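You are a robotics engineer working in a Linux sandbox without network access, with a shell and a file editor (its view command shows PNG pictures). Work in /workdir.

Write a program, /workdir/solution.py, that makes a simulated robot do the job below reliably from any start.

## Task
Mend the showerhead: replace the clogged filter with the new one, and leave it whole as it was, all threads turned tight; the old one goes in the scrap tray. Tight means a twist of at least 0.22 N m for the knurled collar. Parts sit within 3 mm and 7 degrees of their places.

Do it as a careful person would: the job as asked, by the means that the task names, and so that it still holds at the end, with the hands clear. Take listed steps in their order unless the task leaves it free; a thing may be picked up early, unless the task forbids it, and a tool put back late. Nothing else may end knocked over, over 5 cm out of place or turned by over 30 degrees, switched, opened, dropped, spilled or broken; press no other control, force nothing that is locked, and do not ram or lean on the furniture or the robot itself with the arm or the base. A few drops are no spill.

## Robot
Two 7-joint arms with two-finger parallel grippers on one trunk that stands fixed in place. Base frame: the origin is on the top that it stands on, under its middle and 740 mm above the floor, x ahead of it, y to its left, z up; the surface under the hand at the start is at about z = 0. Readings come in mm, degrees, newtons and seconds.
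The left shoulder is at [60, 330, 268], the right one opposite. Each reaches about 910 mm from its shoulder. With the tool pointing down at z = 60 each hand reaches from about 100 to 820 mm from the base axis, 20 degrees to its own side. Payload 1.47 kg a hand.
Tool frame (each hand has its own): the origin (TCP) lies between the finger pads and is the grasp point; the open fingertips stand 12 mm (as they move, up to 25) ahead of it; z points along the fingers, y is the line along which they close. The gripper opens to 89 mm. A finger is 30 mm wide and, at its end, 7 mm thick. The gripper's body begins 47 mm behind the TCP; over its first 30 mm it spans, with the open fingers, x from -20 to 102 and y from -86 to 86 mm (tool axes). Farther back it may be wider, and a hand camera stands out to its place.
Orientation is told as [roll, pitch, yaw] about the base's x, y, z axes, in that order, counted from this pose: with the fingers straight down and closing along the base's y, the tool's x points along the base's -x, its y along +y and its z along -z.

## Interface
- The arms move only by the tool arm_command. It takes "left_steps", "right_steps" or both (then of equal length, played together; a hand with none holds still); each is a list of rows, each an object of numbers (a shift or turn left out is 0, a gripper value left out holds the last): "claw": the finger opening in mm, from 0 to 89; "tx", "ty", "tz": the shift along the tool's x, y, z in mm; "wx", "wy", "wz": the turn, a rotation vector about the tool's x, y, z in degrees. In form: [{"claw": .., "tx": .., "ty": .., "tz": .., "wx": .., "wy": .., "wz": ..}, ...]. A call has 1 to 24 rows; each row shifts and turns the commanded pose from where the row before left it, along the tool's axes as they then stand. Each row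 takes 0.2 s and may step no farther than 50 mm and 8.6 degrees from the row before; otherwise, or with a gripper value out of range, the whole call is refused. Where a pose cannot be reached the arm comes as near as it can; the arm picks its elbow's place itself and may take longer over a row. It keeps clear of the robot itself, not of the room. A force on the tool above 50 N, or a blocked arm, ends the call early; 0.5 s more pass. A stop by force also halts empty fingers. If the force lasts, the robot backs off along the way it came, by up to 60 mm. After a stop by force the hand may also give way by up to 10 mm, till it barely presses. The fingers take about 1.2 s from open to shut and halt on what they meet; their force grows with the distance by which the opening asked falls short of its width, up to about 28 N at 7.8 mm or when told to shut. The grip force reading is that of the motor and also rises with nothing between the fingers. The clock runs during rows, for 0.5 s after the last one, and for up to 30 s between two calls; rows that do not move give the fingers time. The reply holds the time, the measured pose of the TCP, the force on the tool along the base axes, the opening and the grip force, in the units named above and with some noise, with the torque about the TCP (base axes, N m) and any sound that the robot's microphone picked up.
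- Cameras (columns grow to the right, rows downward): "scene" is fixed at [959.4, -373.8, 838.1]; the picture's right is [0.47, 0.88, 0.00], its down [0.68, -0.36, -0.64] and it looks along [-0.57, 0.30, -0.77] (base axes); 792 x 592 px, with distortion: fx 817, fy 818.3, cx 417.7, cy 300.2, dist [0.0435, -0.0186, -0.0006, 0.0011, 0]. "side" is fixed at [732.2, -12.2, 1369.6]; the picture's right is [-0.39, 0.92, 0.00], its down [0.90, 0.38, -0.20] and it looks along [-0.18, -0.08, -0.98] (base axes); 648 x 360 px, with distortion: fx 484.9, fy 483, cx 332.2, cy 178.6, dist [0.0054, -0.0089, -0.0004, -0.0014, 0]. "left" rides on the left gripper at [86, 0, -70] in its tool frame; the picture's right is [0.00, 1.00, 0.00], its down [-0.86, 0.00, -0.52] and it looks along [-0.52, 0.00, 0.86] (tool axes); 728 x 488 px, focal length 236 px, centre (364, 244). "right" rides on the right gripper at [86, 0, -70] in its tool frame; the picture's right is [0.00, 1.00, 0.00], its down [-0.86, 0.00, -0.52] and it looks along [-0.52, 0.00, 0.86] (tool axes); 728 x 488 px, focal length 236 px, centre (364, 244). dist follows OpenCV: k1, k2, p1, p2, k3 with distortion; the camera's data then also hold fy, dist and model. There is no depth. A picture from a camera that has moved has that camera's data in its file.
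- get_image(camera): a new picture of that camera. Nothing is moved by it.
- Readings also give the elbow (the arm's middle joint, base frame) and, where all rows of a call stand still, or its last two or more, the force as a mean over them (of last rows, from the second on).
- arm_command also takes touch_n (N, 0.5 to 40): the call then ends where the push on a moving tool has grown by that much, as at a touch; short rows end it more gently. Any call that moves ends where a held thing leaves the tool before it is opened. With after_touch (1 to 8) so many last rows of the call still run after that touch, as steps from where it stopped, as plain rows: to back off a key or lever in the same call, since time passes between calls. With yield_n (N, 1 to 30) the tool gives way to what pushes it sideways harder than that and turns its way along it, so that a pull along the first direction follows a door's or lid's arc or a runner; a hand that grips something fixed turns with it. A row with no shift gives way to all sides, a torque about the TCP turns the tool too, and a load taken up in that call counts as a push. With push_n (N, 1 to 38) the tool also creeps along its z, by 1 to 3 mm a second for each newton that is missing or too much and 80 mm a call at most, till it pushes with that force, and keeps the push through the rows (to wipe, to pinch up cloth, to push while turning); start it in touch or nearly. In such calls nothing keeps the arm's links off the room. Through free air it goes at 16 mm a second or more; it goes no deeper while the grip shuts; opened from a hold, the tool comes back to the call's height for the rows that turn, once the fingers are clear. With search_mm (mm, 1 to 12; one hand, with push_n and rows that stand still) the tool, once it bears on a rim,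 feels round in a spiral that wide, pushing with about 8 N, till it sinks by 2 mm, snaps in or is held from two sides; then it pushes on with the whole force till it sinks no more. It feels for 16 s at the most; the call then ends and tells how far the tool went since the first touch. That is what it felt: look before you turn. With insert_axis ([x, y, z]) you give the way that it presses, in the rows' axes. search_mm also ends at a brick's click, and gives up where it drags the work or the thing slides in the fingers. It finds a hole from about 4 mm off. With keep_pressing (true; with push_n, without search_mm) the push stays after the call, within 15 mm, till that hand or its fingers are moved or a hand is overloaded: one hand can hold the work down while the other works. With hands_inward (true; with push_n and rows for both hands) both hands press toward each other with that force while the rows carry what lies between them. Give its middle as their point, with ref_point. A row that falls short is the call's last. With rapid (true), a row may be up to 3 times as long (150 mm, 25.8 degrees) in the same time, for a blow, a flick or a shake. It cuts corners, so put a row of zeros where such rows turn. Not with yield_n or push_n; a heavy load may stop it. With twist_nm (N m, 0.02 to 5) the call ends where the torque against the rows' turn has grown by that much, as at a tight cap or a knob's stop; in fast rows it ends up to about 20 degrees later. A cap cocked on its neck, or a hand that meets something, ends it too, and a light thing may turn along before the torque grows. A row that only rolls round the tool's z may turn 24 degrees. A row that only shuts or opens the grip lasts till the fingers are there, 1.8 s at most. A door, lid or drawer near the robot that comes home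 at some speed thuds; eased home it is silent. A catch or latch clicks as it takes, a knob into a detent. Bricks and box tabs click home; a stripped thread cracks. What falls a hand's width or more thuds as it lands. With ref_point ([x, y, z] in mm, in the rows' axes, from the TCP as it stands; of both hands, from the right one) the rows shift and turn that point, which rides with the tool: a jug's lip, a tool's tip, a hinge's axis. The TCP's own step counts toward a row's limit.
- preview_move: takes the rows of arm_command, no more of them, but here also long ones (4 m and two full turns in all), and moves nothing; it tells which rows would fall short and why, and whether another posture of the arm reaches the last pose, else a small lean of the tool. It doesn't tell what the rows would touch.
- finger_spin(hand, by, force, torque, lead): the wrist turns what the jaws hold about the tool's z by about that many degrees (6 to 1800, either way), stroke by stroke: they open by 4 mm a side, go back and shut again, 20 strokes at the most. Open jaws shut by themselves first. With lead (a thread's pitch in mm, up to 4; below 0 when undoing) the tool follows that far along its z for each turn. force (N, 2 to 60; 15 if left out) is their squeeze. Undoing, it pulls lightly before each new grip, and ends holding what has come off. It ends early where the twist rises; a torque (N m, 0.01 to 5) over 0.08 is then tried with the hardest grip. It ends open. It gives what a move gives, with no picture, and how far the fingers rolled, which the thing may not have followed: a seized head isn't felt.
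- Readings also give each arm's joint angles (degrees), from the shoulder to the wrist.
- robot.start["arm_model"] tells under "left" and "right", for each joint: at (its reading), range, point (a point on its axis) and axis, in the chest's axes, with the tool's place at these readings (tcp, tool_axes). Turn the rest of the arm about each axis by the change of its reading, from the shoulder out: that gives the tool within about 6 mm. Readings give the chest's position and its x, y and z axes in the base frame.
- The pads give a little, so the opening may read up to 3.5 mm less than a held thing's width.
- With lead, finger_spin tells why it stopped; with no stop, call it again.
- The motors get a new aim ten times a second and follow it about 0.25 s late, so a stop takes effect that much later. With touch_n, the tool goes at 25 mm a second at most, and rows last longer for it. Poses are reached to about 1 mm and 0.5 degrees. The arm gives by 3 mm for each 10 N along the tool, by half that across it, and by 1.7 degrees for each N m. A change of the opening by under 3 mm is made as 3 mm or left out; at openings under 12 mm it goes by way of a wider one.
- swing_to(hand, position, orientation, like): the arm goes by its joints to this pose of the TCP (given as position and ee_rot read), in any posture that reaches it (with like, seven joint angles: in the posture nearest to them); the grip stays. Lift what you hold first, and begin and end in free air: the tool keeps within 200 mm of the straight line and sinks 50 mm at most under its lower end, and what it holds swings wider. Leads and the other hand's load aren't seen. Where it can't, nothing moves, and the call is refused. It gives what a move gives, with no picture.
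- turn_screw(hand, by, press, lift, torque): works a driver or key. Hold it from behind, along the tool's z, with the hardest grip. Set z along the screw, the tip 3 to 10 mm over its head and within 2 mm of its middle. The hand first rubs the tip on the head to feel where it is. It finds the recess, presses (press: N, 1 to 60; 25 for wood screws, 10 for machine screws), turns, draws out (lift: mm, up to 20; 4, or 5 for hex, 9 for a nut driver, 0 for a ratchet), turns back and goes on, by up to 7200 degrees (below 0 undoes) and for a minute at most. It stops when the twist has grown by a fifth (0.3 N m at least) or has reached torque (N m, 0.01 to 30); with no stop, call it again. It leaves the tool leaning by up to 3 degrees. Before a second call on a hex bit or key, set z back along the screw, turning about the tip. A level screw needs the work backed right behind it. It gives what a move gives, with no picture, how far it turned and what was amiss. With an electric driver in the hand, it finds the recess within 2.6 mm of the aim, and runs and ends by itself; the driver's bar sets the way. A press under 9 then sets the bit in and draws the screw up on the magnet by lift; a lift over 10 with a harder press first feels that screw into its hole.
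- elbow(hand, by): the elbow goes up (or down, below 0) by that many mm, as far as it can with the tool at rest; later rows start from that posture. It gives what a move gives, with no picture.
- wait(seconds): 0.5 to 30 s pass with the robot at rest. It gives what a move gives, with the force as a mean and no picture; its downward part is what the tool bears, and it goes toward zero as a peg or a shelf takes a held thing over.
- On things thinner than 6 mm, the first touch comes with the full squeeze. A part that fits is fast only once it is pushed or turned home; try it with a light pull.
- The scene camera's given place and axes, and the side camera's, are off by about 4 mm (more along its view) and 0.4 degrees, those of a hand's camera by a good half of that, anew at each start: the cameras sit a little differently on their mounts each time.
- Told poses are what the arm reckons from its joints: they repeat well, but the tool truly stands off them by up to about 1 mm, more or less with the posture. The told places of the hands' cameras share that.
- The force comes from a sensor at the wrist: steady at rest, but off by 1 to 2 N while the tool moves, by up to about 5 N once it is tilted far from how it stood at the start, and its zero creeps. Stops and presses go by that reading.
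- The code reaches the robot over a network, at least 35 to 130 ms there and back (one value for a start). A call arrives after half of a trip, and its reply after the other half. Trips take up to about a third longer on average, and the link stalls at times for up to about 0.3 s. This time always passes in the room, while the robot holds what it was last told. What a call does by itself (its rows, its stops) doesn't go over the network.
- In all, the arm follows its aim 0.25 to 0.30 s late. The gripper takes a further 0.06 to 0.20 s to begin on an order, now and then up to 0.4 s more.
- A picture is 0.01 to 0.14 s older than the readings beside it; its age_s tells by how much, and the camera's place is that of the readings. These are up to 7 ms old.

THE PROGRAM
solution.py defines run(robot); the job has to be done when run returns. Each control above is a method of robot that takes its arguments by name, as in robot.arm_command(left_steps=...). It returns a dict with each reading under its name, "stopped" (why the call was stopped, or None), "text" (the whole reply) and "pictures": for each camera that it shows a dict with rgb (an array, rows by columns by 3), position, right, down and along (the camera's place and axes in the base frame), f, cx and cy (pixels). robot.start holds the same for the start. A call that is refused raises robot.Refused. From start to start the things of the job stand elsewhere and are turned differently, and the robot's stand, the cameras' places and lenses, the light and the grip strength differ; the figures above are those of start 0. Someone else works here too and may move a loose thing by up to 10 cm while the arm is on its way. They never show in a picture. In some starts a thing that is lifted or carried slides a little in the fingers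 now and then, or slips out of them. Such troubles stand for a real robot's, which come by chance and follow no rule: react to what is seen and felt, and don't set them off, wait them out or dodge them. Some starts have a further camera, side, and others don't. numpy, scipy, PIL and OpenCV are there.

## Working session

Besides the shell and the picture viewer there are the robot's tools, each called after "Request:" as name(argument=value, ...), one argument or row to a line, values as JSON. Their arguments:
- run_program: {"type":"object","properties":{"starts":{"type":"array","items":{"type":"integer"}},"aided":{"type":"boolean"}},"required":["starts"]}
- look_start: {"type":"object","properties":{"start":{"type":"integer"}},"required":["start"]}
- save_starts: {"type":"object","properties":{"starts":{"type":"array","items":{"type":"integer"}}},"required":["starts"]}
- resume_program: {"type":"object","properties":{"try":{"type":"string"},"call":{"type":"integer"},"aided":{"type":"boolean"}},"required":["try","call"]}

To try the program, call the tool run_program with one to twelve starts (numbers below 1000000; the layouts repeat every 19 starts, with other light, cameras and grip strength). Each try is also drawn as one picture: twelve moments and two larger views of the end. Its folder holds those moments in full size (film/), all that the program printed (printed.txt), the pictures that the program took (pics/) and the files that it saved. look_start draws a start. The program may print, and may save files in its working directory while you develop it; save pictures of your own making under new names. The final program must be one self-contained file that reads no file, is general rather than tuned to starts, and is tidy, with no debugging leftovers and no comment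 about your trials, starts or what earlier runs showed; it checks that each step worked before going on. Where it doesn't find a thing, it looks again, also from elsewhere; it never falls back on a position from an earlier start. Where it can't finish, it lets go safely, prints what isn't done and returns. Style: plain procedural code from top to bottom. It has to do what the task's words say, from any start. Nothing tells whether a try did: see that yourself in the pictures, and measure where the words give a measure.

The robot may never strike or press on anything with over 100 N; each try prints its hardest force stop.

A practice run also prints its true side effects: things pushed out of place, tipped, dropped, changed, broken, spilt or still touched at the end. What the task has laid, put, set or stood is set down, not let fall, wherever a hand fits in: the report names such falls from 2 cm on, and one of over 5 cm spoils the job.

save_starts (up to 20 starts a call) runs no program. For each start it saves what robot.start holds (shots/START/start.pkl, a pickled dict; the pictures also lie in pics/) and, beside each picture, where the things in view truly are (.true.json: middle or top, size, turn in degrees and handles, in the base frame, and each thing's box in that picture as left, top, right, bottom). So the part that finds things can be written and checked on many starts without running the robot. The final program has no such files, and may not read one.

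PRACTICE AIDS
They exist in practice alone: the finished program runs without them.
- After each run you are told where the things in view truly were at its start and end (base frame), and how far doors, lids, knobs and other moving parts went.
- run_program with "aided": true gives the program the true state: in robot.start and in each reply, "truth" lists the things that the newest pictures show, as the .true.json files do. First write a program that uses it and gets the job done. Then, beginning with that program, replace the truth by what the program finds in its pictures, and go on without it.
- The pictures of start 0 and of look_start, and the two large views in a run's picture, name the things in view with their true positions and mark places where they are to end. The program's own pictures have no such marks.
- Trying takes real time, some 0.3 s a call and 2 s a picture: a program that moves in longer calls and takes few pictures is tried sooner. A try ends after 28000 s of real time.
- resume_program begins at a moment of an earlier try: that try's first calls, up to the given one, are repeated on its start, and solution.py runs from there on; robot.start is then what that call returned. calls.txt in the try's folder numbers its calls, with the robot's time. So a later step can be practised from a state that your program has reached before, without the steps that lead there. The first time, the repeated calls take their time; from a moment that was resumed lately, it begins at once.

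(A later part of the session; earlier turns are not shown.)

```bash
cd /workdir && cat tmp/bench6.txt | tail -30; ls runs | tail -5; cat tmp/build.sh; wc -l tmp/src/*
```

```text
080_start1138
080_start1147
080_start1174
080_start1184
080_start1190
#!/bin/bash
cd /workdir
cat tmp/src/[0-9]*.py > solution.py
for f in "$@"; do cat tmp/$f.py >> solution.py; done
python3 -m py_compile solution.py && python3 -m pyflakes solution.py 2>/dev/null | head; wc -l solution.py
  137 tmp/src/10_head.py
  231 tmp/src/20_plan.py
  417 tmp/src/30_see.py
  193 tmp/src/40_move.py
  285 tmp/src/50_find.py
  361 tmp/src/60_carry.py
  222 tmp/src/70_job.py
 1846 total
```

```bash
cd /workdir && pgrep -af python | head; tmp/build.sh && awk 'length>120' solution.py | wc -l && cmp solution.py tmp/clean_now.py && echo same; sed -n 1,470p solution.py
```

```text
1846 solution.py
0
same
"""Replace the showerhead's clogged filter. Lengths are in mm, angles in degrees, forces in N.

A pose is [x, y, z, roll, pitch, yaw] of the TCP in the base frame; a pitch above zero raises the hand's camera.
"""
from itertools import product
from types import SimpleNamespace

import cv2
import numpy as np
from scipy.optimize import least_squares
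from scipy.spatial.transform import Rotation

UP = np.array([0.0, 0.0, 1.0])
TOOL_DOWN = np.diag([-1.0, 1.0, -1.0])
SHOULDER = {"left": np.array([60.0, 330.0, 268.0]), "right": np.array([60.0, -330.0, 268.0])}
OTHER = {"left": "right", "right": "left"}

# Maps of the table: corner, cell size and number of cells each way.
CORNER, CELL, CELLS = np.array([-900.0, -1100.0]), 4.0, 550
MARGINS = (3, 10, 22)
BLOCKED = 1000.0

# Colours as log(red / green) and log(blue / green) under a light that shows the mat in its own colour.
COLOURS = {"mat": (-0.23, -0.19), "grey": (0.0, 0.0), "wood": (0.21, -0.32), "cream": (0.05, -0.09),
           "orange": (0.47, -0.45), "blue": [(-0.44, 0.43), (-0.25, 0.32)],
           "red": [(0.55, -0.1), (1.0, -0.06), (1.6, 0.0)], "brown": [(0.14, -0.18), (0.27, -0.19), (0.42, -0.26)]}

# The parts are round, and their heights count from their middles. width: between the pads; grip: where the fingertips
# reach down to; solids: (bore, radius, from, to); rings: the edges that show, (radius, height); paint: rings of its
# colour; dots: radii of the circles of holes on its top. In the showerhead, its middle is at the height entry as it
# meets the part below it, and at the height seat when it is home; there it shows from the height bare on.
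FILTER = dict(radius=18, height=60, width=35, grip=9, entry=111, seat=74, bare=9, dots=[],
              solids=[(0, 17.5, -30, 22), (0, 5, 22, 30)],
              rings=[(16.8, 22), (17.4, 14.8), (17.8, -22.4), (18, -30), (4, 29.3)])
CAPS = [(11, 22), (17.8, 19), (17.8, -27), (2, 30), (5, 26), (13, -30), (9, -30), (4, -30)]
SHAPES = {
    "collar": SimpleNamespace(
        radius=29, height=20.5, width=57, grip=-7.5, entry=121.7, seat=79, bare=-11, colour=None, dots=[], paint=[],
        solids=[(26.2, 28.9, -10.2, 10.2), (22.5, 26.2, 8, 10.2)],
        rings=[(27.4, 10.2), (22.5, 10.2), (28.6, -9.9), (26.2, -10.2)]),
    "face": SimpleNamespace(
        radius=24.5, height=30.5, width=44, grip=-3.5, entry=121.3, seat=96.2, bare=-4, colour="grey",
        dots=[5.05, 11.07, 17.06], paint=[(8, 15.2), (14, 15.2), (22, 8), (22, -4), (22, -15.2)],
        solids=[(0, 22.1, -11, 15.2), (0, 24.7, -15.2, -11)],
        rings=[(20.6, 14.9), (24.6, -10.9), (24.7, -14.8), (19, -15.2)]),
    "disc": SimpleNamespace(
        radius=18, height=9, width=35, grip=-3.5, entry=108.5, seat=101.5, bare=-5, colour="orange",
        dots=[12.7], paint=[(9, 4.5), (16.5, 4.5), (17.8, 0), (9, -4.5), (16.5, -4.5)],
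        solids=[(0, 18, -4.5, 4.5)], rings=[(18, 4.2), (5.5, 3.5), (18, -4), (5.5, -3.5)]),
    "old filter": SimpleNamespace(colour="brown", paint=CAPS + [(17.5, 6), (17.5, -12)], **FILTER),
    "new filter": SimpleNamespace(colour="blue", paint=CAPS, **FILTER),
}
STACK = ("new filter", "disc", "face", "collar")
THREAD_START, THREAD_PITCH, STROKE_OPENING, TIGHT = 85, 2, 68, 0.4
PLATE_TOP, TRAY_FLOOR, TRAY_RIM, CLUTTER_TOP = 10, 4, 28, 265
SILL_TOP, WINDOW_DEPTH = 380, 70
LEAFLET_HALF_WIDTH, LEAFLET_HALF_DEPTH, LEAFLET_TOP, LEAFLET_SLOPE = 210, 96, 265, 1.73

job = SimpleNamespace()


class Trouble(Exception):
    """A step did not work, and may be tried again."""


class GiveUp(Exception):
    """The job cannot be finished."""


def unit(v):
    return v / np.maximum(np.linalg.norm(v, axis=-1, keepdims=True), 1e-9)


def dot(a, b):
    return (a * b).sum(-1)


def heading(degrees):
    a = np.radians(degrees)
    return np.stack([np.cos(a), np.sin(a), 0 * a], -1)


def bearing(v):
    return np.degrees(np.arctan2(v[..., 1], v[..., 0]))


def wrapped(degrees):
    return (degrees + 180) % 360 - 180


def angle_between(a, b):
    return np.degrees(np.arccos(np.clip(dot(a, b), -1, 1)))


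def turn(yaw):
    return Rotation.from_euler("z", yaw, degrees=True).as_matrix()


def tool_axes(pose):
    return Rotation.from_euler("xyz", np.asarray(pose)[..., 3:], degrees=True).as_matrix() @ TOOL_DOWN


def poses_at(points, pitch, yaw):
    return np.stack(np.broadcast_arrays(*np.atleast_2d(points).T, 0.0, pitch, yaw), -1)


def raised(pose, by):
    return pose + np.multiply.outer(by, [0, 0, 1, 0, 0, 0])


def ring(radius, z=0.0, count=16):
    return radius * heading(np.arange(count) * 360 / count) + z * UP


def spread(centre, reach, step, axes=np.eye(3)[:2]):
    """A square of points around a centre."""
    span = np.arange(-reach, reach + 0.1, step)
    return centre + np.stack(np.meshgrid(span, span), -1).reshape(-1, 2) @ axes


def frame_of(axis, toward):
    """Axes whose z is the given axis and whose x points as nearly as it can toward a direction."""
    y = unit(np.cross(axis, toward + np.array([1e-4, 2e-4, 0])))
    return np.stack([np.cross(y, axis), y, axis], -1)


def body_points(name, axis, margin=0):
    """Points on the rims of a part, from its middle."""
    rims = [ring(radius + margin, z) for _, radius, *ends in SHAPES[name].solids for z in ends]
    return np.vstack(rims) @ frame_of(axis, UP).T


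def support(name, axis):
    """How far a part reaches below its middle."""
    return -body_points(name, axis)[:, 2].min()


# ---------------------------------------------------------------- the robot's shape and the room around it

def fingertip(width):
    """How far the fingertips stand ahead of the TCP at this opening."""
    return np.sqrt(55 ** 2 - (width / 2 - 9) ** 2) - 30


def lowest_finger(pose, width):
    """The height of the fingers' lowest corner."""
    pitch = np.radians(pose[..., 4])
    return pose[..., 2] - fingertip(width) * np.cos(pitch) - 15 * abs(np.sin(pitch))


def clear_height(pose):
    """The height from which on a hand or its load passes over the parts near this pose."""
    return np.where(np.linalg.norm(pose[..., :2] - job.head[:2], axis=-1) < 105, 128.0, 75.0)


def hand_boxes(width):
    """The hand as boxes (low corner, high corner) in the tool's axes: four for the fingers, two for their links."""
    half, end = width / 2, fingertip(width)
    boxes = []
    for x, inner, outer, back, front in ((15, half, half + 8, end - 18, end), (15, half, half + 14, end - 45, end - 18),
                                         (18, half * 0.8, max(58, half + 42), -90, end - 45)):
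        boxes += [((-x, side * inner, back), (x, side * outer, front)) for side in (1, -1)]
    return boxes + [((-20, -40, -60), (20, 40, -47)), ((-36, -58, -150), (36, 58, -55)),
                    ((30, -16, -110), (104, 16, -58)), ((-60, -22, -125), (-25, 22, -75)),
                    ((-42, -42, -200), (42, 42, -150))]


def box_points(low, high, step=20):
    counts = [int(np.ceil(abs(b - a) / step)) + 1 for a, b in zip(low, high)]
    index = np.indices(counts).reshape(3, -1).T
    last = np.array(counts) - 1
    outside = ((index == 0) | (index == last)).any(1)
    return np.array(low) + index[outside] / last * (np.array(high) - low)


def ball_gaps(balls, others):
    """The distances between each of some balls (x, y, z, radius) and each of some others."""
    gaps = np.linalg.norm(balls[..., None, :3] - others[:, :3], axis=-1)
    return gaps - balls[..., None, 3] - others[:, 3]


def arm_model(hand, poses):
    """For poses reached with the elbow up: the arm's balls, and its leeway to the joints' limits and the columns.

    The first ball is the elbow, the first five cover the upper arm, the next five the forearm, the rest the hand.
    """
    axes = tool_axes(poses)
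    x, y, z = np.moveaxis(axes, -1, 0)
    centre = poses[:, :3] - 247 * z - SHOULDER[hand]
    wrist = centre
    for _ in range(5):
        out = unit(wrist * [1, 1, 0])
        across = np.cross(UP, out)
        span = np.linalg.norm(wrist, axis=1)
        fit = np.clip(span, 100, 648)
        upper = np.arctan2(dot(wrist, out), wrist[:, 2]) - np.arccos((fit ** 2 - 34716) / (595.4 * fit))
        fore = upper + np.arccos((fit ** 2 - 211967) / 209104) + np.radians(12.75)
        forearm = np.sin(fore)[:, None] * out + np.cos(fore)[:, None] * UP
        hinge = np.cross(forearm, z)
        bend = np.degrees(np.arctan2(dot(hinge, across), dot(forearm, z)))
        hinge = unit(hinge + 0.05 * across)
        offset = unit(np.cross(z, hinge))
        wrist = centre - 76 * offset
    elbow, side = 297.7 * (np.sin(upper)[:, None] * out + np.cos(upper)[:, None] * UP), np.sign(SHOULDER[hand][1])
    outer, hinge = side * across, side * hinge
    balls = [(elbow, 58), (elbow + 85 * outer, 52), (0.65 * elbow, 60), (0.3 * elbow - 75 * outer, 52),
             (-75 * outer, 58), (wrist - 270 * forearm + 40 * outer, 68), (wrist - 190 * forearm, 55),
             (wrist - 100 * forearm + 45 * hinge, 52), (wrist + 55 * hinge, 55), (wrist - 25 * hinge, 55),
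             (centre, 55), (centre + 80 * z, 52), (centre + 155 * z, 72), (centre + 220 * z, 62),
             (centre + 175 * z + 45 * y, 45), (centre + 175 * z - 45 * y, 45), (centre + 172 * z + 85 * x, 30)]
    balls = np.stack([np.c_[p + SHOULDER[hand], np.full(len(p), r)] for p, r in balls], 1)
    columns = [[*shoulder[:2], height, 62] for shoulder in SHOULDER.values() for height in (30, 80, 130, 180, 230)]
    columns = np.array(columns + [[*SHOULDER[OTHER[hand]][:2], 250, 105]])
    leeway = [(640 - span) / 2, (span - 140) / 2, (166 - angle_between(x, offset)) / 3, 2 * (bend - 4),
              165 - np.abs(bearing(out)), 120 - np.degrees(upper), (60 + np.degrees(upper)) / 3, dot(wrist, out) - 100,
              ball_gaps(balls[:, 10:], columns).min((1, 2)) / 2]
    return balls, np.min(leeway, axis=0)


def cell_of(points):
    return np.clip(np.rint((np.asarray(points)[..., :2] - CORNER) / CELL).astype(np.int32), 0, CELLS - 1)


def map_at(grid, points):
    cell = cell_of(points)
    return grid[cell[..., 0], cell[..., 1]]


def cell_centres():
    return (CORNER + CELL * np.indices((CELLS, CELLS)).transpose(1, 2, 0)).astype(np.float32)


def grown(grid, by):
    size = 2 * int(np.ceil(by / CELL)) + 1
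    return cv2.dilate(grid, cv2.getStructuringElement(cv2.MORPH_ELLIPSE, (size, size)))


def in_axes_of(place, points):
    """Coordinates of points along and across a thing that stands at place = (x, y, yaw)."""
    local = (points[..., :2] - place[:2]) @ turn(place[2])[:2, :2]
    return local[..., 0], local[..., 1]


def stand_heights():
    """Heights of the robot's own mast and columns."""
    x, y = cell_centres().transpose(2, 0, 1)
    heights = 70.0 * (np.hypot(x, y) < 47)
    heights[(x > -108) & (x < 70) & (abs(y) < 29)] = 116
    pole = (x < 22) & (x > -260) & (abs(y) < 23)
    heights[pole] = np.maximum(heights, 116 + (22 - x) / 0.26)[pole]
    for shoulder in SHOULDER.values():
        away = np.hypot(x - shoulder[0], y - shoulder[1])
        heights[(x > -45) & (x < 60) & (abs(y - shoulder[1]) < 30)] = 75
        heights[away < 65] = np.maximum(heights, 12)[away < 65]
        heights[away < 50] = 200
    return heights.astype(np.float32)


def set_room(heights):
    """Keeps the heights of what stands fixed, grown by each margin."""
    job.room = {m: grown(np.where(heights > 0, heights + m, 0).astype(np.float32), m) for m in MARGINS + (55,)}


def height_map(margin, skip):
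    """The room's heights with the showerhead, the tray and the loose parts put in, but for those in skip."""
    posts = []
    if job.head is not None and "head" not in skip:
        posts = [(job.head, 32, 82)] + [(job.head, 65, PLATE_TOP)] * (margin > MARGINS[0])
        posts += [(job.head, shape.radius + 3, shape.seat + shape.height / 2 + 3) for name, shape in SHAPES.items()
                  if job.parts[name].where == "head"]
    for name, part in job.parts.items():
        if part.where in ("table", "tray") and name not in skip:
            posts += [(centre, radius, top) for centre, radius, top in outline_posts(name, part)]
    heights = job.room[margin].copy()
    for centre, radius, top in posts:
        (i, j), n = cell_of(centre), int((radius + margin) / CELL) + 1
        patch = np.s_[max(i - n, 0):i + n + 1, max(j - n, 0):j + n + 1]
        inside = np.linalg.norm(job.cells[patch] - centre[:2], axis=-1) < radius + margin
        heights[patch] = np.maximum(heights[patch], inside * (top + margin))
    if job.tray is not None:
        (i, j), n = cell_of(job.tray), int((85 + margin) / CELL)
        patch = np.s_[max(i - n, 0):i + n + 1, max(j - n, 0):j + n + 1]
        u, v = in_axes_of(job.tray, job.cells[patch])
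        rim = abs(np.maximum(abs(u) - 63, abs(v) - 48)) < 2 + margin
        heights[patch] = np.maximum(heights[patch], rim * (TRAY_RIM + margin))
    return heights


def outline_posts(name, part):
    """Upright cylinders (middle, radius, top) that cover a part however it lies."""
    shape = SHAPES[name]
    upright = abs(part.axis[2])
    lying = np.sqrt(max(0, 1 - upright ** 2))
    top = part.centre[2] + upright * shape.height / 2 + lying * shape.radius
    reach = lying * max(shape.height / 2 - shape.radius / 2, 0) * unit(part.axis * [1, 1, 0])
    return [(part.centre + side * reach, shape.radius + 3 * lying, top) for side in (1, -1)]


def pose_costs(hand, poses, width, skip=(), load=None):
    """0 for poses with plenty of room, more for tight ones, BLOCKED for any that hit something or are out of reach."""
    poses = np.atleast_2d(poses)
    balls, leeway = arm_model(hand, poses)
    costs = np.where(leeway < 0, BLOCKED, np.clip(16 - leeway, 0, None) / 4)
    links = balls[:, [0, 1, *range(5, 11)]]
    headroom = links[..., 2] - np.maximum(map_at(job.room[55], links), 75)
    costs += np.clip(110 - headroom[:, :3].min(1), 0, None) / 4 + BLOCKED * (headroom < 0).any(1)
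    inside = map_at(job.inside, balls[:, 8:]).min(1)
    costs += 3 * (inside < 30) + BLOCKED * (inside < -120)
    if job.wall is not None:
        over_sill = balls[..., 2] - balls[..., 3] > SILL_TOP
        gap = (job.wall[3] - balls[..., :3] @ job.wall[:3] - balls[..., 3] + WINDOW_DEPTH * over_sill).min(1)
        costs += np.clip(45 - gap, 0, None) / 4 + BLOCKED * (gap < 0)
    live = np.flatnonzero(costs < BLOCKED)
    boxes = [box_points(*box) for box in hand_boxes(width)] + ([load] if load is not None else [])
    fingers = sum(len(points) for points in boxes[:4])
    points = poses[live, None, :3] + np.vstack(boxes) @ tool_axes(poses[live]).transpose(0, 2, 1)
    cell, z = cell_of(points), points[..., 2]
    costs[live] += BLOCKED * ((z[:, :fingers] < -2).any(1) | (z[:, fingers:] < 5).any(1))
    for margin, cost in zip(MARGINS, (BLOCKED, 4, 1)):
        heights = height_map(margin, skip)[cell[..., 0], cell[..., 1]]
        costs[live] += cost * ((heights > 0) & (z < heights)).any(1)
    return np.minimum(costs, BLOCKED)


def arm_gaps(hand, poses, other_poses):
    """The least distance between this arm at any of the poses and the other arm, for each of its poses."""
    mine = arm_model(hand, np.atleast_2d(poses))[0].reshape(-1, 4)
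    return np.array([ball_gaps(balls, mine).min() for balls in arm_model(OTHER[hand], np.atleast_2d(other_poses))[0]])


def between(corners, step, degrees):
    """Poses along straight lines through the corners, the first one left out."""
    poses = []
    for a, b in zip(corners, corners[1:]):
        count = int(np.ceil(max(np.linalg.norm((b - a)[:3]) / step, np.linalg.norm((b - a)[3:]) / degrees, 1)))
        poses += [a + (b - a) * (i + 1) / count for i in range(count)]
    return np.array(poses)


def plan_routes(hand, goal, width, load=None, mind_other=False):
    """Clear ways from where the hand is to the goal, as lists of corner poses, the best first."""
    start, found = job.aim[hand], []
    turns = [t for t in wrapped(goal[5] - start[5]) + np.array([-360, 0, 360]) if abs(t) < 420]
    for scatter in (0, 120, 260, 400):
        for turning, lift, shape in product(turns, (0, 30, 70, 130, 200, 300), range(4)):
            end, top = np.r_[goal[:5], start[5] + turning], max(start[2], goal[2]) + lift
            a, b = raised(start, top - start[2]), raised(end, top - end[2])
            via = (a + b) / 2
            if scatter:
                via += job.dice.uniform(-1, 1, 6) * [scatter, scatter, 0, 0, 0, (abs(turning) + scatter / 3) / 2]
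                via[3:5] *= job.dice.integers(2)
            route = [start, *([a, via, b], [a, via], [via, b], [via])[shape], end]
            poses = between(route, 15, 8)
            if (arm_model(hand, poses[len(poses) // 6:])[1] < 0).any():
                continue
            costs = pose_costs(hand, poses, width, load=load)
            leaving = np.argmax(costs < BLOCKED)
            if leaving > 6 or (costs[leaving:] >= BLOCKED).any():
                continue
            if mind_other and arm_gaps(OTHER[hand], job.aim[OTHER[hand]], poses[3:]).min(initial=99) < 10:
                continue
            found.append((len(costs) + 2 * costs[leaving:].sum() + 20 * leaving, costs[leaving:].max(), route))
        found.sort(key=lambda item: item[0])
        if found and (found[0][1] < 4 or scatter):
            break
    return [route for _, _, route in found]


# ---------------------------------------------------------------- pictures

def project(view, points):
    """Pixel coordinates and depths of points of the base frame."""
    local = (points - view.eye.astype(points.dtype)) @ view.axes.T.astype(points.dtype)
    depth = np.maximum(local[..., 2], 5)
    x, y = local[..., 0] / depth, local[..., 1] / depth
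    if view.distortion is not None:
        k1, k2, p1, p2, k3 = map(float, view.distortion)
        r = np.minimum(x * x + y * y, 1)
        gain = 1 + r * (k1 + r * (k2 + r * k3))
        x, y = x * gain + 2 * p1 * x * y + p2 * (r + 2 * x * x), y * gain + 2 * p2 * x * y + p1 * (r + 2 * y * y)
    return np.stack([x * view.fx + view.cx, y * view.fy + view.cy], -1), depth


def sample(image, pixels):
    flat = np.clip(pixels, -9, 9999).reshape(-1, 2).astype(np.float32)
    padded = np.resize(flat, (len(flat) // 1024 + 1, 1024, 2))
    values = cv2.remap(image, padded, None, cv2.INTER_LINEAR)
    return values.reshape(-1, *image.shape[2:])[:len(flat)].reshape(pixels.shape[:-1] + image.shape[2:])


def in_sight(view, points):
    """Pixel coordinates of points, and whether each is in the picture with nothing known in front of it."""
    pixels, depth = project(view, points)
    return pixels, (depth > 20) & (sample(view.nearness, pixels) * depth < 1) & (sample(view.frame, pixels) > 0.99)


def hide(view, points, wholly=False):
    """Marks what lies behind the convex body with these corners as hidden, or wholly all that shows in its outline."""
    pixels, depth = project(view, points)
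    if depth.min() > 5:
        mask = np.zeros(view.frame.shape, np.uint8)
        cv2.fillConvexPoly(mask, cv2.convexHull(np.clip(pixels, -9999, 9999).astype(np.int32)), 1)
        np.maximum(view.nearness, 1 if wholly else 1 / depth.mean(), out=view.nearness, where=mask > 0)


def hide_robot(view, camera):
    ball = unit(box_points((-1, -1, -1), (1, 1, 1), 1))
    for hand, shoulder in SHOULDER.items():
        if hand != camera:
            for *centre, radius in arm_model(hand, tool_pose(hand)[None])[0][0]:
                hide(view, centre + 1.15 * radius * ball)
        for z, radius in ((0, 58), (60, 50), (120, 55), (180, 65), (240, 70)):
            hide(view, shoulder * [1, 1, 0] + np.vstack([ring(radius, z), ring(radius, z + 60)]))
    hide(view, np.vstack([ring(47), ring(47, 85)]))
    hide(view, box_points((-108, -30, 85), (72, 30, 116), 200))
    for z in range(110, 900, 130):
        hide(view, np.vstack([ring(24, h) - [0.26 * (h - 110), 0, 0] for h in (z, z + 130)]))
    if camera in SHOULDER:
        for low, high in hand_boxes(job.reading[camera + "_width"])[:6]:
            corners = box_points(np.maximum(low, [-99, -99, -62]), high, 200)
            hide(view, view.tcp + corners @ view.tool.T, True)
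        view.nearness[int(view.cy + 0.72 * view.fy):] = 1


def leaflet_points(across, z):
    """Points of the leaflet's slanted board, in its own axes."""
    across, z = (a.ravel() for a in np.meshgrid(across, z))
    return np.stack([across, z / LEAFLET_SLOPE - LEAFLET_HALF_DEPTH, z], -1)


def hide_things(view, subject):
    """Marks what lies behind the leaflet, the showerhead and the parts other than the subject as hidden."""
    if job.leaflet is not None:
        for across in np.arange(-LEAFLET_HALF_WIDTH, LEAFLET_HALF_WIDTH, 70):
            for z in np.arange(0, LEAFLET_TOP, 53):
                tile = leaflet_points([across - 5, across + 75], [z, z + 58])
                hide(view, tile @ turn(job.leaflet[2]).T + job.leaflet * [1, 1, 0], view.wary)
    if job.head is not None and (subject is None or job.parts[subject].where != "head"):
        hide(view, job.head + np.vstack([ring(34, 10), ring(30, 85), ring(22, 110)]))
    for name, part in job.parts.items():
        in_front = part.where in ("table", "tray", "hand") or (subject, name, part.where) == ("collar", "face", "head")
        if name != subject and in_front:
            centre, axis = part_pose(name)
            hide(view, centre + body_points(name, axis, 3))


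def find_mat(camera, chroma):
    """The mat's colour in a picture, and a mask of where it shows. In a camera's first one, it is the greenest area."""
    greenest = chroma[chroma.sum(-1) <= np.percentile(chroma.sum(-1), 22)]
    mat = job.mat_colours.setdefault(camera, np.median(greenest, 0))
    for within in (0.14, 0.1, 0.08):
        distance = np.linalg.norm(chroma - mat, axis=-1)
        shows = distance <= max(within, np.percentile(distance, 2))
        mat = np.median(chroma[shows], 0)
    return mat, shows


def make_view(camera, picture, subject=None):
    """A picture with its camera's data, its colours and edges, and a map of what is hidden in it.

    A wary view is one for a search: in it, a part must show its colour, and the leaflet's pictures do not count.
    """
    rgb = np.asarray(picture["rgb"], np.float32)
    view = SimpleNamespace(
        eye=np.array(picture["position"], float), distortion=picture.get("dist"), colours={},
        axes=np.array([picture["right"], picture["down"], picture["along"]], float),
        fx=float(picture["f"]), fy=float(picture.get("fy", picture["f"])),
        cx=float(picture["cx"]) - 0.5, cy=float(picture["cy"]) - 0.5, rgb=cv2.GaussianBlur(rgb, (0, 0), 0.6),
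        frame=np.ones(rgb.shape[:2], np.float32), nearness=np.zeros(rgb.shape[:2], np.float32),
        wary=subject is None or job.parts[subject].where == "lost")
```

```bash
cd /workdir && sed -n 470,980p solution.py
```

```text
        wary=subject is None or job.parts[subject].where == "lost")
    if camera in SHOULDER:
        place, axes = job.mount[camera]
        view.tcp, view.tool = np.array(job.reading[camera + "_position"]), view.axes.T @ axes
        view.eye = view.tcp + view.tool @ place

    level = np.log(cv2.GaussianBlur(rgb, (0, 0), 0.9) + 8)
    chroma = level[..., ::2] - level[..., 1:2]
    mat, on_mat = find_mat(camera, chroma[::4, ::4])
    view.chroma = chroma - (mat - COLOURS["mat"]).astype(np.float32)
    view.light = level[..., 1] - np.median(level[::4, ::4, 1][on_mat])

    red = view.rgb[..., 0]
    view.dark = 1 - red / (cv2.morphologyEx(red, cv2.MORPH_CLOSE, np.ones((11, 11), np.uint8)) + 1)
    gx, gy = (cv2.Sobel(level, cv2.CV_32F, *order) / 8 for order in ((1, 0), (0, 1)))
    xx, yy, xy = (cv2.GaussianBlur(dot(a, b), (0, 0), 0.9) for a, b in ((gx, gx), (gy, gy), (gx, gy)))
    grain = (xx + yy)[::4, ::4]
    weak = 0.0006 + 4 * min(np.median(grain[on_mat]), np.median(grain))
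    view.edges = np.dstack([xx - yy, 2 * xy]) / (xx + yy + weak)[..., None].astype(np.float32)
    hide_robot(view, camera)
    hide_things(view, subject)
    return view


def look(camera, subject=None):
    return make_view(camera, job.robot.get_image(camera=camera)["pictures"][camera], subject)


def close_look(hand, subject):
    """A picture from a hand's camera, once the arm has come to rest."""
    call("wait", seconds=0.5)
    check_hold(hand)
    return look(hand, subject)


def colour_map(view, colour):
    """How well each pixel fits any shade of a colour, from 0 to 1; with no colour, how much of an edge it shows."""
    if colour is None:
        return np.linalg.norm(view.edges, axis=-1)
    if colour not in view.colours:
        misfit = np.inf
        for shade in np.atleast_2d(COLOURS[colour]).astype(np.float32):
            off, strength = view.chroma - shade, np.linalg.norm(shade)
            along = off @ unit(shade)
            across = (dot(off, off) - along ** 2) / (0.055 + 0.08 * strength) ** 2
            misfit = np.minimum(misfit, across + (along / (0.055 + 0.22 * strength)) ** 2)
        darkest = {"cream": -0.3, "grey": -1.0}.get(colour, -1.6)
        view.colours[colour] = (np.exp(-misfit / 2) * np.clip((view.light - darkest) / 0.3, 0, 1)).astype(np.float32)
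    return view.colours[colour]


def top_view(views, colour, z, near, reach):
    """Maps of a colour at the height z, within reach of a place: its mean over the views, and its highest value."""
    (i0, j0), (i1, j1) = cell_of(np.array(near[:2]) - reach), cell_of(np.array(near[:2]) + reach)
    patch = np.s_[i0:i1 + 1, j0:j1 + 1]
    points = np.dstack([job.cells[patch], np.full_like(job.cells[patch][..., 0], z)])
    total, count, highest = np.zeros((3, CELLS, CELLS), np.float32)
    for view in views:
        pixels, seen = in_sight(view, points)
        value = sample(colour_map(view, colour), pixels) * seen
        total[patch] += value
        count[patch] += seen
        highest[patch] = np.maximum(highest[patch], value)
    return (total + 0.06) / (count + 0.2), highest


def match(views, layers, near, reach, step, yaws):
    """The place (x, y, yaw) where layers of (colour, points at one height, weight) fit best, and their score."""
    size = reach + max(np.abs(points[:, :2]).max() for _, points, _ in layers)
    maps = {key: top_view(views, *key, near, size)[0] for key in {(colour, p[0, 2]) for colour, p, _ in layers}}
    span = np.arange(-reach, reach + 1, step)
    places = np.stack(np.meshgrid(near[0] + span, near[1] + span, yaws), -1).reshape(-1, 3)
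    places = places[map_at(job.inside, places) > 30]
    steps = np.array([step, step, yaws[1] - yaws[0] if len(yaws) > 1 else 0])
    for kept in (200, 40, 12, 1):
        along, across, scores = heading(places[:, 2]), heading(places[:, 2] + 90), 0
        for colour, points, weight in layers:
            for x, y, z in points:
                scores += weight / len(points) * map_at(maps[colour, z], places + x * along + y * across)
        best = places[np.argsort(-scores)[:kept]]
        steps = steps / 2
        places = (best[:, None] + (np.indices((5, 5, 5)).reshape(3, -1).T - 2) * steps).reshape(-1, 3)
    return best[0], scores.max()


def rectangle(half_x, half_y, z, step):
    points = box_points((-half_x, -half_y, -step), (half_x, half_y, step), step)
    return points[points[:, 2] == 0] + z * UP


def find_head(views):
    layers = [("wood", ring(43, PLATE_TOP, 24), 0.4), ("grey", np.vstack([ring(6, 111, 4), ring(15, 111, 8)]), 0.3),
              ("mat", ring(82, 0, 24), 0.3)]
    place, score = match(views, layers, (350, 0), 800, 10, [0])
    return place * [1, 1, 0] if score > 0.45 else None


def find_tray(views, near=(350, 0), reach=800):
    layers = [("red", rectangle(60, 45, TRAY_RIM, 12), 0.5), ("red", rectangle(54, 39, 0, 12), 0.5),
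              ("red", rectangle(70, 55, TRAY_RIM, 12), -0.3), ("red", rectangle(68, 53, 0, 12), -0.3)]
    place, score = match(views, layers, near, reach, 16, np.arange(0, 180, 20))
    return place if score > 0.3 else None


def find_leaflet(views):
    inside, outside = np.arange(-200, 201, 25), [-228, 228]
    layers = [("mat", np.c_[inside, np.full(len(inside), -LEAFLET_HALF_DEPTH - 14), 0 * inside], 0.25),
              ("mat", leaflet_points(inside, [10]), -0.25)]
    for z in (10, 70, 135, 200, 255):
        layers += [("cream", leaflet_points(inside, [z]), 0.15), ("cream", leaflet_points(outside, [z]), -0.06)]
    place, score = match(views, layers, (200, 0), 750, 30, np.arange(0, 360, 10))
    return place if score > 0.35 else None


def map_table(views):
    """Adds the mat that the views show to what is known of it, and maps how far inside its outline each cell lies."""
    job.mat |= top_view(views, "mat", 0, (200, 0), 1100)[1] > 0.6
    mat = 1 - grown(1 - job.mat.astype(np.uint8), 8)
    labels = cv2.connectedComponents(grown(mat, 40))[1]
    own = (labels == np.bincount(labels[mat > 0]).argmax()) & (mat > 0)
    table = np.zeros((CELLS, CELLS), np.uint8)
    cv2.fillConvexPoly(table, cv2.convexHull(cv2.findNonZero(own.astype(np.uint8))), 1)
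    within, beyond = (cv2.distanceTransform(area, cv2.DIST_L2, 5) for area in (table, 1 - table))
    job.inside = CELL * (within - beyond)


def map_obstacles():
    """Works out what stands in the way: the leaflet, the wall along the table's edge behind it, and anything tall
    that may stand where neither mat nor a known thing was seen."""
    heights = stand_heights()
    if job.leaflet is not None:
        across, back = in_axes_of(job.leaflet, job.cells)
        board = (abs(across) < LEAFLET_HALF_WIDTH + 5) & (abs(back) < LEAFLET_HALF_DEPTH + 4)
        slope = np.clip((back + LEAFLET_HALF_DEPTH + 6) * LEAFLET_SLOPE, 0, LEAFLET_TOP + 4)
        heights = np.maximum(heights, board * slope).astype(np.float32)
        normals = heading(job.leaflet[2] + np.arange(60, 121))
        edges = (job.cells[abs(job.inside) < 6] @ normals[:, :2].T).max(0)
        nearest = np.argmin(edges - normals @ job.leaflet)
        job.wall = np.r_[normals[nearest], edges[nearest]]
    parts = [(part.centre, 60) for part in job.parts.values() if part.where == "table"]
    for thing, radius in [(job.head, 105), (job.tray, 110)] + parts:
        if thing is not None:
            job.mat |= np.linalg.norm(job.cells - thing[:2], axis=-1) < radius
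    explained = job.mat | (grown(heights, 30) > 0) | (job.inside < 0)
    clutter = grown(1 - grown(explained.astype(np.uint8), 12), 16) > 0
    set_room(np.maximum(heights, CLUTTER_TOP * clutter).astype(np.float32))


def unhidden(shape, points, eye):
    """Which points of a part, in its own axes, the part itself leaves in sight from the eye."""
    rays = eye - points
    rise = np.where(abs(rays[:, 2]) < 1e-6, 1e-6, rays[:, 2])
    clear = np.ones(len(points), bool)
    for bore, radius, low, high in shape.solids:
        ends = np.sort([(low + 1 - points[:, 2]) / rise, (high - 1 - points[:, 2]) / rise], axis=0).clip(0, 1)
        nearest = np.clip(-dot(points[:, :2], rays[:, :2]) / dot(rays[:, :2], rays[:, :2]), *ends)
        radii = np.linalg.norm(points[:, :2] + np.vstack([nearest, ends])[..., None] * rays[:, :2], axis=-1)
        clear &= (radii.min(0) > radius - 0.5) | (radii.max(0) < bore + 0.3) | (ends[1] <= ends[0])
    return clear


def outline(name, centre, axis, eye, spacing):
    """What shows of a part: points on its edges, the edges' directions, and points of its colour."""
    shape, frame = SHAPES[name], frame_of(axis, eye - centre)
    eye = (eye - centre) @ frame
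    points = [ring(radius, z, int(6.3 * (radius + 5) / spacing)) for radius, z in shape.rings]
    directions = [unit(np.cross(UP, p)) for p in points]
    for _, radius, low, high in shape.solids:
        if eye[0] > radius:
            graze = np.degrees(np.arccos(radius / eye[0]))
            heights = np.arange(low + spacing / 2, high, 2 * spacing)[:, None] * UP
            points += [radius * heading(side * graze) + heights for side in (1, -1)]
            directions += [UP + 0 * heights] * 2
    points, directions = np.vstack(points), np.vstack(directions)
    paint = np.vstack([np.zeros((0, 3))] + [ring(radius, z, 12) for radius, z in shape.paint])
    clear = unhidden(shape, points, eye)
    sunk = job.parts[name].where == "head" and abs(axis[2]) > 0.75
    if sunk and (name != "face" or job.parts["collar"].where == "head"):
        clear &= points[:, 2] * np.sign(axis[2]) > shape.bare
    return points[clear] @ frame.T, directions[clear] @ frame.T, paint[unhidden(shape, paint, eye)] @ frame.T


def edge_normals(view, points, directions):
    pixels, seen = in_sight(view, points)
    along = unit(project(view, points + 0.1 * directions)[0] - pixels)
    return pixels, along[..., ::-1] * [1, -1], seen


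def shows_dots(view, name, centre, axis):
    return bool(SHAPES[name].dots) and angle_between(axis, unit(view.eye - centre)) < 62


def dottedness(view, name, centres, axis):
    """How clearly the circles of dots show on a part's top, from 0 to 1."""
    shape, frame = SHAPES[name], frame_of(axis, view.eye - centres[0])
    on, off = (np.vstack([ring(radius + shift, shape.height / 2, 29) for radius in shape.dots]) @ frame.T
               for shift in (0, -3))
    on, off = (np.minimum(sample(view.dark, project(view, centres[:, None] + p)[0]), 0.4).mean(1) for p in (on, off))
    return np.clip((on - off) / 0.12, 0, 1)


def has_room(name, centres, axis):
    """Whether a loose part could lie at each of the centres without reaching into the showerhead or another part."""
    posts = [(*job.head[:2], 26)] + [(*part.centre[:2], SHAPES[other].radius) for other, part in job.parts.items()
                                     if other != name and part.where == "table" and abs(part.axis[2]) > 0.9]
    core, posts = min(SHAPES[name].radius, SHAPES[name].height / 2), np.array(posts)
    ends = centres[:, None, :2] + np.outer([-1, 1], axis[:2]) * (SHAPES[name].height / 2 - core)
    return (np.linalg.norm(ends[:, :, None] - posts[:, :2], axis=-1) > posts[:, 2] + core - 3).all((1, 2))


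def part_scores(view, name, centres, axis, spacing=4.0):
    """How well the picture shows the part at each of the centres, from 0 to about 1."""
    points, directions, paint = outline(name, centres.mean(0), axis, view.eye, spacing)
    pixels, normals, seen = edge_normals(view, centres[:, None] + points, directions)
    edges, (nx, ny) = sample(view.edges, pixels), np.moveaxis(normals, -1, 0)
    agreement = (edges[..., 0] * (nx * nx - ny * ny) + edges[..., 1] * 2 * nx * ny) * seen
    scores = agreement.sum(1) / np.maximum(seen.sum(1), 0.6 * len(points) + 0.1)
    if "filter" in name and job.parts[name].where != "hand":
        nipple = points @ axis > 22.5
        scores += 0.3 * (agreement - 0.2 * seen)[:, nipple].sum(1) / max(nipple.sum(), 20 / spacing)
    if shows_dots(view, name, centres.mean(0), axis):
        scores = 0.65 * scores + 0.35 * dottedness(view, name, centres, axis)
    if len(paint):
        pixels, seen = in_sight(view, centres[:, None] + paint)
        coloured = (sample(colour_map(view, SHAPES[name].colour), pixels) * seen).sum(1)
        least = 0.3 if view.wary else 1 if job.parts[name].where == "hand" else 0.7
        scores *= np.clip(least + 1.5 * coloured / np.maximum(seen.sum(1), 0.5 * len(paint)), 0, 1)
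    return scores * has_room(name, centres, axis) if view.wary and job.parts[name].where != "head" else scores


def edge_marks(view, name, centre, axis, reach):
    """Points of a part's outline with the pixels of the edges near them, the edges' normals and their weights."""
    points, directions, _ = outline(name, centre, axis, view.eye, 1.5)
    pixels, normals, seen = edge_normals(view, centre + points, directions)
    offsets = np.arange(-reach - 1, reach + 1.1, 0.5)
    profile = sample(view.rgb, pixels[:, None] + offsets[:, None] * normals[:, None])
    slope, offsets = np.linalg.norm(profile[:, 2:] - profile[:, :-2], axis=-1), offsets[1:-1]
    peaks = (slope[:, 1:-1] >= slope[:, :-2]) & (slope[:, 1:-1] > slope[:, 2:])
    merit = peaks * slope[:, 1:-1] / (slope[:, 1:-1] + 10) * np.exp(-(offsets[1:-1] / reach) ** 2)
    rows, best = np.arange(len(points)), merit.argmax(1) + 1
    before, at, after = (slope[rows, best + i] for i in (-1, 0, 1))
    shift = offsets[best] + np.clip(0.25 * (after - before) / np.maximum(2 * at - before - after, 1e-3), -0.3, 0.3)
    return points, pixels + shift[:, None] * normals, normals, seen * peaks.any(1) * at / (at + 12)


def dot_marks(view, name, centre, axis):
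    """The same for the dark dots on the top of the face or the disc, each taken to lie on one of its circles."""
    shape, top = SHAPES[name], centre + axis * SHAPES[name].height / 2
    if not shows_dots(view, name, centre, axis):
        return np.zeros((0, 3)), np.zeros((0, 2)), np.zeros((0, 2)), np.zeros(0)
    rim = project(view, top + ring(shape.dots[-1] + 3) @ frame_of(axis, view.eye - centre).T)[0]
    dark = view.dark * cv2.fillConvexPoly(np.zeros(view.dark.shape, np.uint8), np.int32(np.rint(rim)), 1)
    dark = np.maximum(dark - max(0.15, 0.5 * dark.max()), 0)
    count, labels = cv2.connectedComponents((dark > 0).astype(np.uint8), connectivity=4)
    rows, columns = np.nonzero(dark)
    mass, u, v = (np.bincount(labels[rows, columns], dark[rows, columns] * a, count)[1:] for a in (1, columns, rows))
    pixels = np.c_[u / mass, v / mass]
    rays = np.c_[(pixels - (view.cx, view.cy)) / (view.fx, view.fy), np.ones(len(pixels))] @ view.axes
    spots = view.eye - top + rays * (dot(top - view.eye, axis) / dot(rays, axis))[:, None]
    off = abs(np.linalg.norm(spots, axis=1)[:, None] - shape.dots)
    points = top + unit(spots) * np.array(shape.dots)[off.argmin(1), None]
    _, normals, seen = edge_normals(view, points, unit(np.cross(axis, spots)))
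    return points - centre, pixels, normals, 2.5 * seen * (off.min(1) < 2)


def refine(view, name, centre, axis, give, frame=np.eye(3)):
    """Draws a part's pose onto the picture's edges. give: how far it may shift and turn on the frame's axes."""
    def moved(change):
        change = change * give
        return centre + frame @ change[:3], Rotation.from_rotvec(frame @ change[3:], degrees=True)

    def misfit(change):
        middle, rotation = moved(change)
        off = weights * dot(project(view, middle + rotation.apply(points))[0] - pixels, normals)
        return np.r_[off / np.sqrt(np.sqrt(1 + (off / outlier) ** 4)), 1.5 * change]

    change = np.zeros(6)
    for reach, outlier in ((4, 1.6), (3, 1), (2, 0.6), (2, 0.4)):
        middle, rotation = moved(change)
        pose = view, name, middle, rotation.apply(axis)
        points, pixels, normals, weights = map(np.concatenate, zip(edge_marks(*pose, reach), dot_marks(*pose)))
        points = rotation.inv().apply(points)
        change = least_squares(misfit, change, max_nfev=8).x
    middle, rotation = moved(change)
    return middle, rotation.apply(axis)


def best_fit(view, name, guesses, give, frame=np.eye(3), near=None, rough=False):
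    """Of guesses (centres, axis), the pose that the picture bears out best: (score, centre, axis).

    A pose loses score by turning the part over; the collar loses more, unless it has fallen and its lip shows well.
    With near, it also loses by its distance from that point and by any smaller turn. Rough guesses get a second round.
    """
    def scores(centres, axis, spacing):
        turned = angle_between(axis, known)
        loss = overturn * (turned > 120)
        if near is not None:
            loss += 0.006 * np.linalg.norm(centres - near, axis=1) + 0.004 * min(turned, 180 - turned)
        return part_scores(view, name, centres, axis, spacing) - loss

    def best_of(guesses):
        rated = [(scores(centres, axis, 4), centres, axis) for centres, axis in guesses]
        rated.sort(key=lambda item: -item[0].max())
        return [(centres[each.argmax()], axis) for each, centres, axis in rated]

    middle, known = part_pose(name)
    lip_shows = 0.35 < abs(unit(view.eye - middle) @ known) < 0.93
    overturn = 0.3 if name == "collar" and not (job.parts[name].ever_fell and lip_shows) else 0.04
    ranked = best_of(guesses)
    if rough:
        ranked = best_of((spread(centre, 7.5, 1.5), way * frame_of(axis, UP) @ lean) for centre, axis in ranked[:14]
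                         for lean in [UP] + tilted([10], 6) for way in (1, -1))
    fits = [refine(view, name, centre, axis, np.array(give), frame) for centre, axis in ranked[:5 + 3 * rough]]
    return max(((scores(centre[None], axis, 2)[0], centre, axis) for centre, axis in fits), key=lambda item: item[0])


# ---------------------------------------------------------------- moving the arms

def tool_pose(hand):
    """The measured pose, with its yaw counted on from the one last asked for."""
    pose = np.array([*job.reading[hand + "_position"], *job.reading[hand + "_ee_rot"]], float)
    if hand in job.aim:
        pose[5] = job.aim[hand][5] + wrapped(pose[5] - job.aim[hand][5])
    return pose


def part_pose(name):
    """A part's middle and axis in the base frame, also while it is held."""
    part = job.parts[name]
    if part.where != "hand":
        return part.centre, part.axis
    pose = tool_pose(part.hand)
    return pose[:3] + tool_axes(pose) @ part.centre, tool_axes(pose) @ part.axis


def held_by(hand):
    return next((name for name, part in job.parts.items() if part.where == "hand" and part.hand == hand), None)


def leave(name, where):
    """Notes that a part is no longer in the hand."""
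    part = job.parts[name]
    part.centre, part.axis = part_pose(name)
    part.where, part.misses, part.searches, part.fell = where, [], 0, where == "lost"
    part.ever_fell |= part.fell


def lose(name, why):
    """Gives a part up for lost, so that it is looked for anew, and raises Trouble."""
    part = job.parts[name]
    part.where, part.misses = "lost", part.misses + [part.centre]
    raise Trouble(f"the {name} {why}")


def call(control, **arguments):
    try:
        reply = getattr(job.robot, control)(**arguments)
    except job.robot.Refused as refusal:
        raise Trouble(f"the robot refused a call: {refusal}")
    if control != "preview_move":
        job.reading.update((key, value) for key, value in reply.items() if key.startswith(("left_", "right_")))
    return reply


def rows_along(poses):
    """Rows from pose to pose. Shifts count in tenths of a millimetre, so each row makes up for the one before it."""
    rows, place = [], poses[0][:3]
    for a, b in zip(poses, poses[1:]):
        axes = tool_axes(a)
        shift = np.round((b[:3] - place) @ axes, 1)
        place = place + axes @ shift
        step = [*shift, *Rotation.from_matrix(axes.T @ tool_axes(b)).as_rotvec(degrees=True)]
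        rows.append(dict(zip(("tx", "ty", "tz", "wx", "wy", "wz"), map(float, step))))
    return rows


def check_hold(hand):
    """Raises Trouble if the part that the hand held has left it; low down, the jaws may have shut on another one."""
    name, pose = held_by(hand), tool_pose(hand)
    if name and job.reading[hand + "_width"] < job.parts[name].width - 6:
        call("wait", seconds=2)
        width = job.parts[name].width = job.reading[hand + "_width"]
        if width < 4 or lowest_finger(pose, width) < clear_height(pose) - 12:
            leave(name, "lost")
            set_jaws(hand, opening_for(name))
            lose(name, "slipped out of the fingers")


def move(hand, *corners, claw=None, step=40, **options):
    """Sets the jaws, then goes in straight lines through the corners. True if a touch or twist, as asked, ended it."""
    corners = np.array([job.aim[hand], *corners], float)
    corners[:, 5] = np.unwrap(corners[:, 5], period=360)
    poses = np.vstack([corners[0], between(corners, step, 8.2)])
    for first in range(0, len(poses) - 1, 23):
        path = poses[first:first + 24]
        rows = ([{"claw": float(claw)}] if claw and not first else []) + rows_along(path)
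        reply = call("arm_command", **{hand + "_steps": rows}, **options)
        stopped, short = reply["stopped"] or "", any("out of reach" in key for key in reply)
        job.aim[hand] = path[-1]
        if "row's line" in stopped:
            line = np.vstack([path[0], between(path, 0.2, 0.2)])
            job.aim[hand] = line[np.argmin(np.linalg.norm(line - tool_pose(hand), axis=1))]
        elif stopped or short:
            job.aim[hand] = tool_pose(hand)
        check_hold(hand)
        if "was asked" in stopped or "amount asked" in stopped:
            return True
        if stopped or short:
            raise Trouble(f"the {hand} arm was held up: {stopped or 'out of reach'}")
    return False


def set_jaws(hand, opening):
    call("arm_command", **{hand + "_steps": [{"claw": float(opening)}]})
    return job.reading[hand + "_width"]


def raise_elbow(hand):
    """Puts the elbow up, where the routes take it to be, if it has strayed."""
    if np.linalg.norm(job.reading[hand + "_elbow"] - arm_model(hand, job.aim[hand][None])[0][0, 0, :3]) > 70:
        call("elbow", hand=hand, by=200)
        job.aim[hand] = tool_pose(hand)
        check_hold(hand)


def objection(hand, route):
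    """What the robot has against a route, if anything."""
    dense = np.vstack([route[0], between(route, 10, 4)])
    some = dense[np.unique(np.linspace(0, len(dense) - 1, 25).round().astype(int))]
    text = call("preview_move", **{hand + "_steps": rows_along(some)})["text"]
    return "" if "every row is in reach" in text else text


def follow(hand, route):
    """Takes a route through free air, with a short halt at each corner."""
    corners = [route[0]] + [b for a, b in zip(route, route[1:]) if abs(b - a).max() > 0.01]
    step = 25 if held_by(hand) else 40
    move(hand, *between(np.repeat(corners, 2, axis=0), step - 0.1, 8)[len(corners) > 1:], step=step)
    job.aim[hand] = job.aim[hand] + 0.4 * (tool_pose(hand) - job.aim[hand])


def lookouts(hand, target):
    """Poses high over the table with the hand's camera toward a point, and what speaks against each."""
    places = spread(SHOULDER[hand] * [1, 1, 0], 650, 50)
    places = places[map_at(job.inside, places) > -40]
    poses = np.vstack([poses_at(places + z * UP, 0, bearing(target - places)) for z in (340, 420)])
    costs = pose_costs(hand, poses, 89) + np.linalg.norm(poses[:, :3] - job.aim[hand][:3], axis=1) / 150
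    costs += np.clip(360 - np.linalg.norm((poses[:, :3] - SHOULDER[hand])[:, :2], axis=1), 0, None) / 25
    costs += np.clip(60 - np.sign(SHOULDER[hand][1]) * poses[:, 1], 0, None) / 25
    return poses[costs < BLOCKED], costs[costs < BLOCKED]


def make_way(hand, path):
    """Takes the idle hand away from a path of the other one, if there is a way."""
    raise_elbow(hand)
    poses, costs = lookouts(hand, job.head if job.head is not None else path[-1][:3])
    gaps = arm_gaps(OTHER[hand], path, poses)
    costs = costs + np.clip(200 - gaps, 0, None) / 20 + BLOCKED * (gaps < 30)
    for _ in range(6):
        if costs.min(initial=BLOCKED) < BLOCKED:
            pose = poses[costs.argmin()]
            for route in plan_routes(hand, pose, job.reading[hand + "_width"], mind_other=True)[:2]:
                if not objection(hand, route):
                    return follow(hand, route)
            costs += 20 * (np.linalg.norm((poses - pose)[:, :2], axis=1) < 120)


def travel(hand, goal, then=None):
    """Takes the hand to a pose in free air by a clear route; the other arm makes way, also for the pose after it."""
    raise_elbow(hand)
    name, load, then = held_by(hand), None, goal if then is None else then
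    if name:
        load = job.parts[name].centre + body_points(name, job.parts[name].axis)
    for route in plan_routes(hand, goal, job.reading[hand + "_width"], load)[:4]:
        onward = route + [np.r_[then[:5], route[-1][5]]]
        path, against = between(onward, 50, 25), objection(hand, onward)
        if "other arm" in against or arm_gaps(hand, path, job.aim[OTHER[hand]])[0] < 20:
            make_way(OTHER[hand], path)
            against = objection(hand, onward)
        if not against:
            follow(hand, route)
            return raise_elbow(hand)
    job.unreached[hand].append(then)
    raise Trouble(f"the {hand} hand finds no way to {goal.round()}")


def look_toward(hand, target):
    """Takes the hand to a high place from which its camera sees a point well; it stays put if there is none."""
    poses, costs = lookouts(hand, target)
    costs += abs(np.linalg.norm((poses[:, :3] - target)[:, :2], axis=1) - 180) / 40
    costs += np.clip(60 - arm_gaps(OTHER[hand], job.aim[OTHER[hand]], poses), 0, None) / 10
    for i in np.argsort(costs)[:3]:
        try:
            return travel(hand, poses[i])
        except Trouble:
            continue


def rise(hand):
    """Takes the hand straight up until it and what it holds are clear of the parts."""
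    pose = job.aim[hand]
    lowest = lowest_finger(pose, job.reading[hand + "_width"])
    if held_by(hand):
        centre, axis = part_pose(held_by(hand))
        lowest = min(lowest, centre[2] - support(held_by(hand), axis))
    if lowest < clear_height(pose):
        move(hand, raised(pose, clear_height(pose) - lowest), step=15)


# ---------------------------------------------------------------- finding things
```

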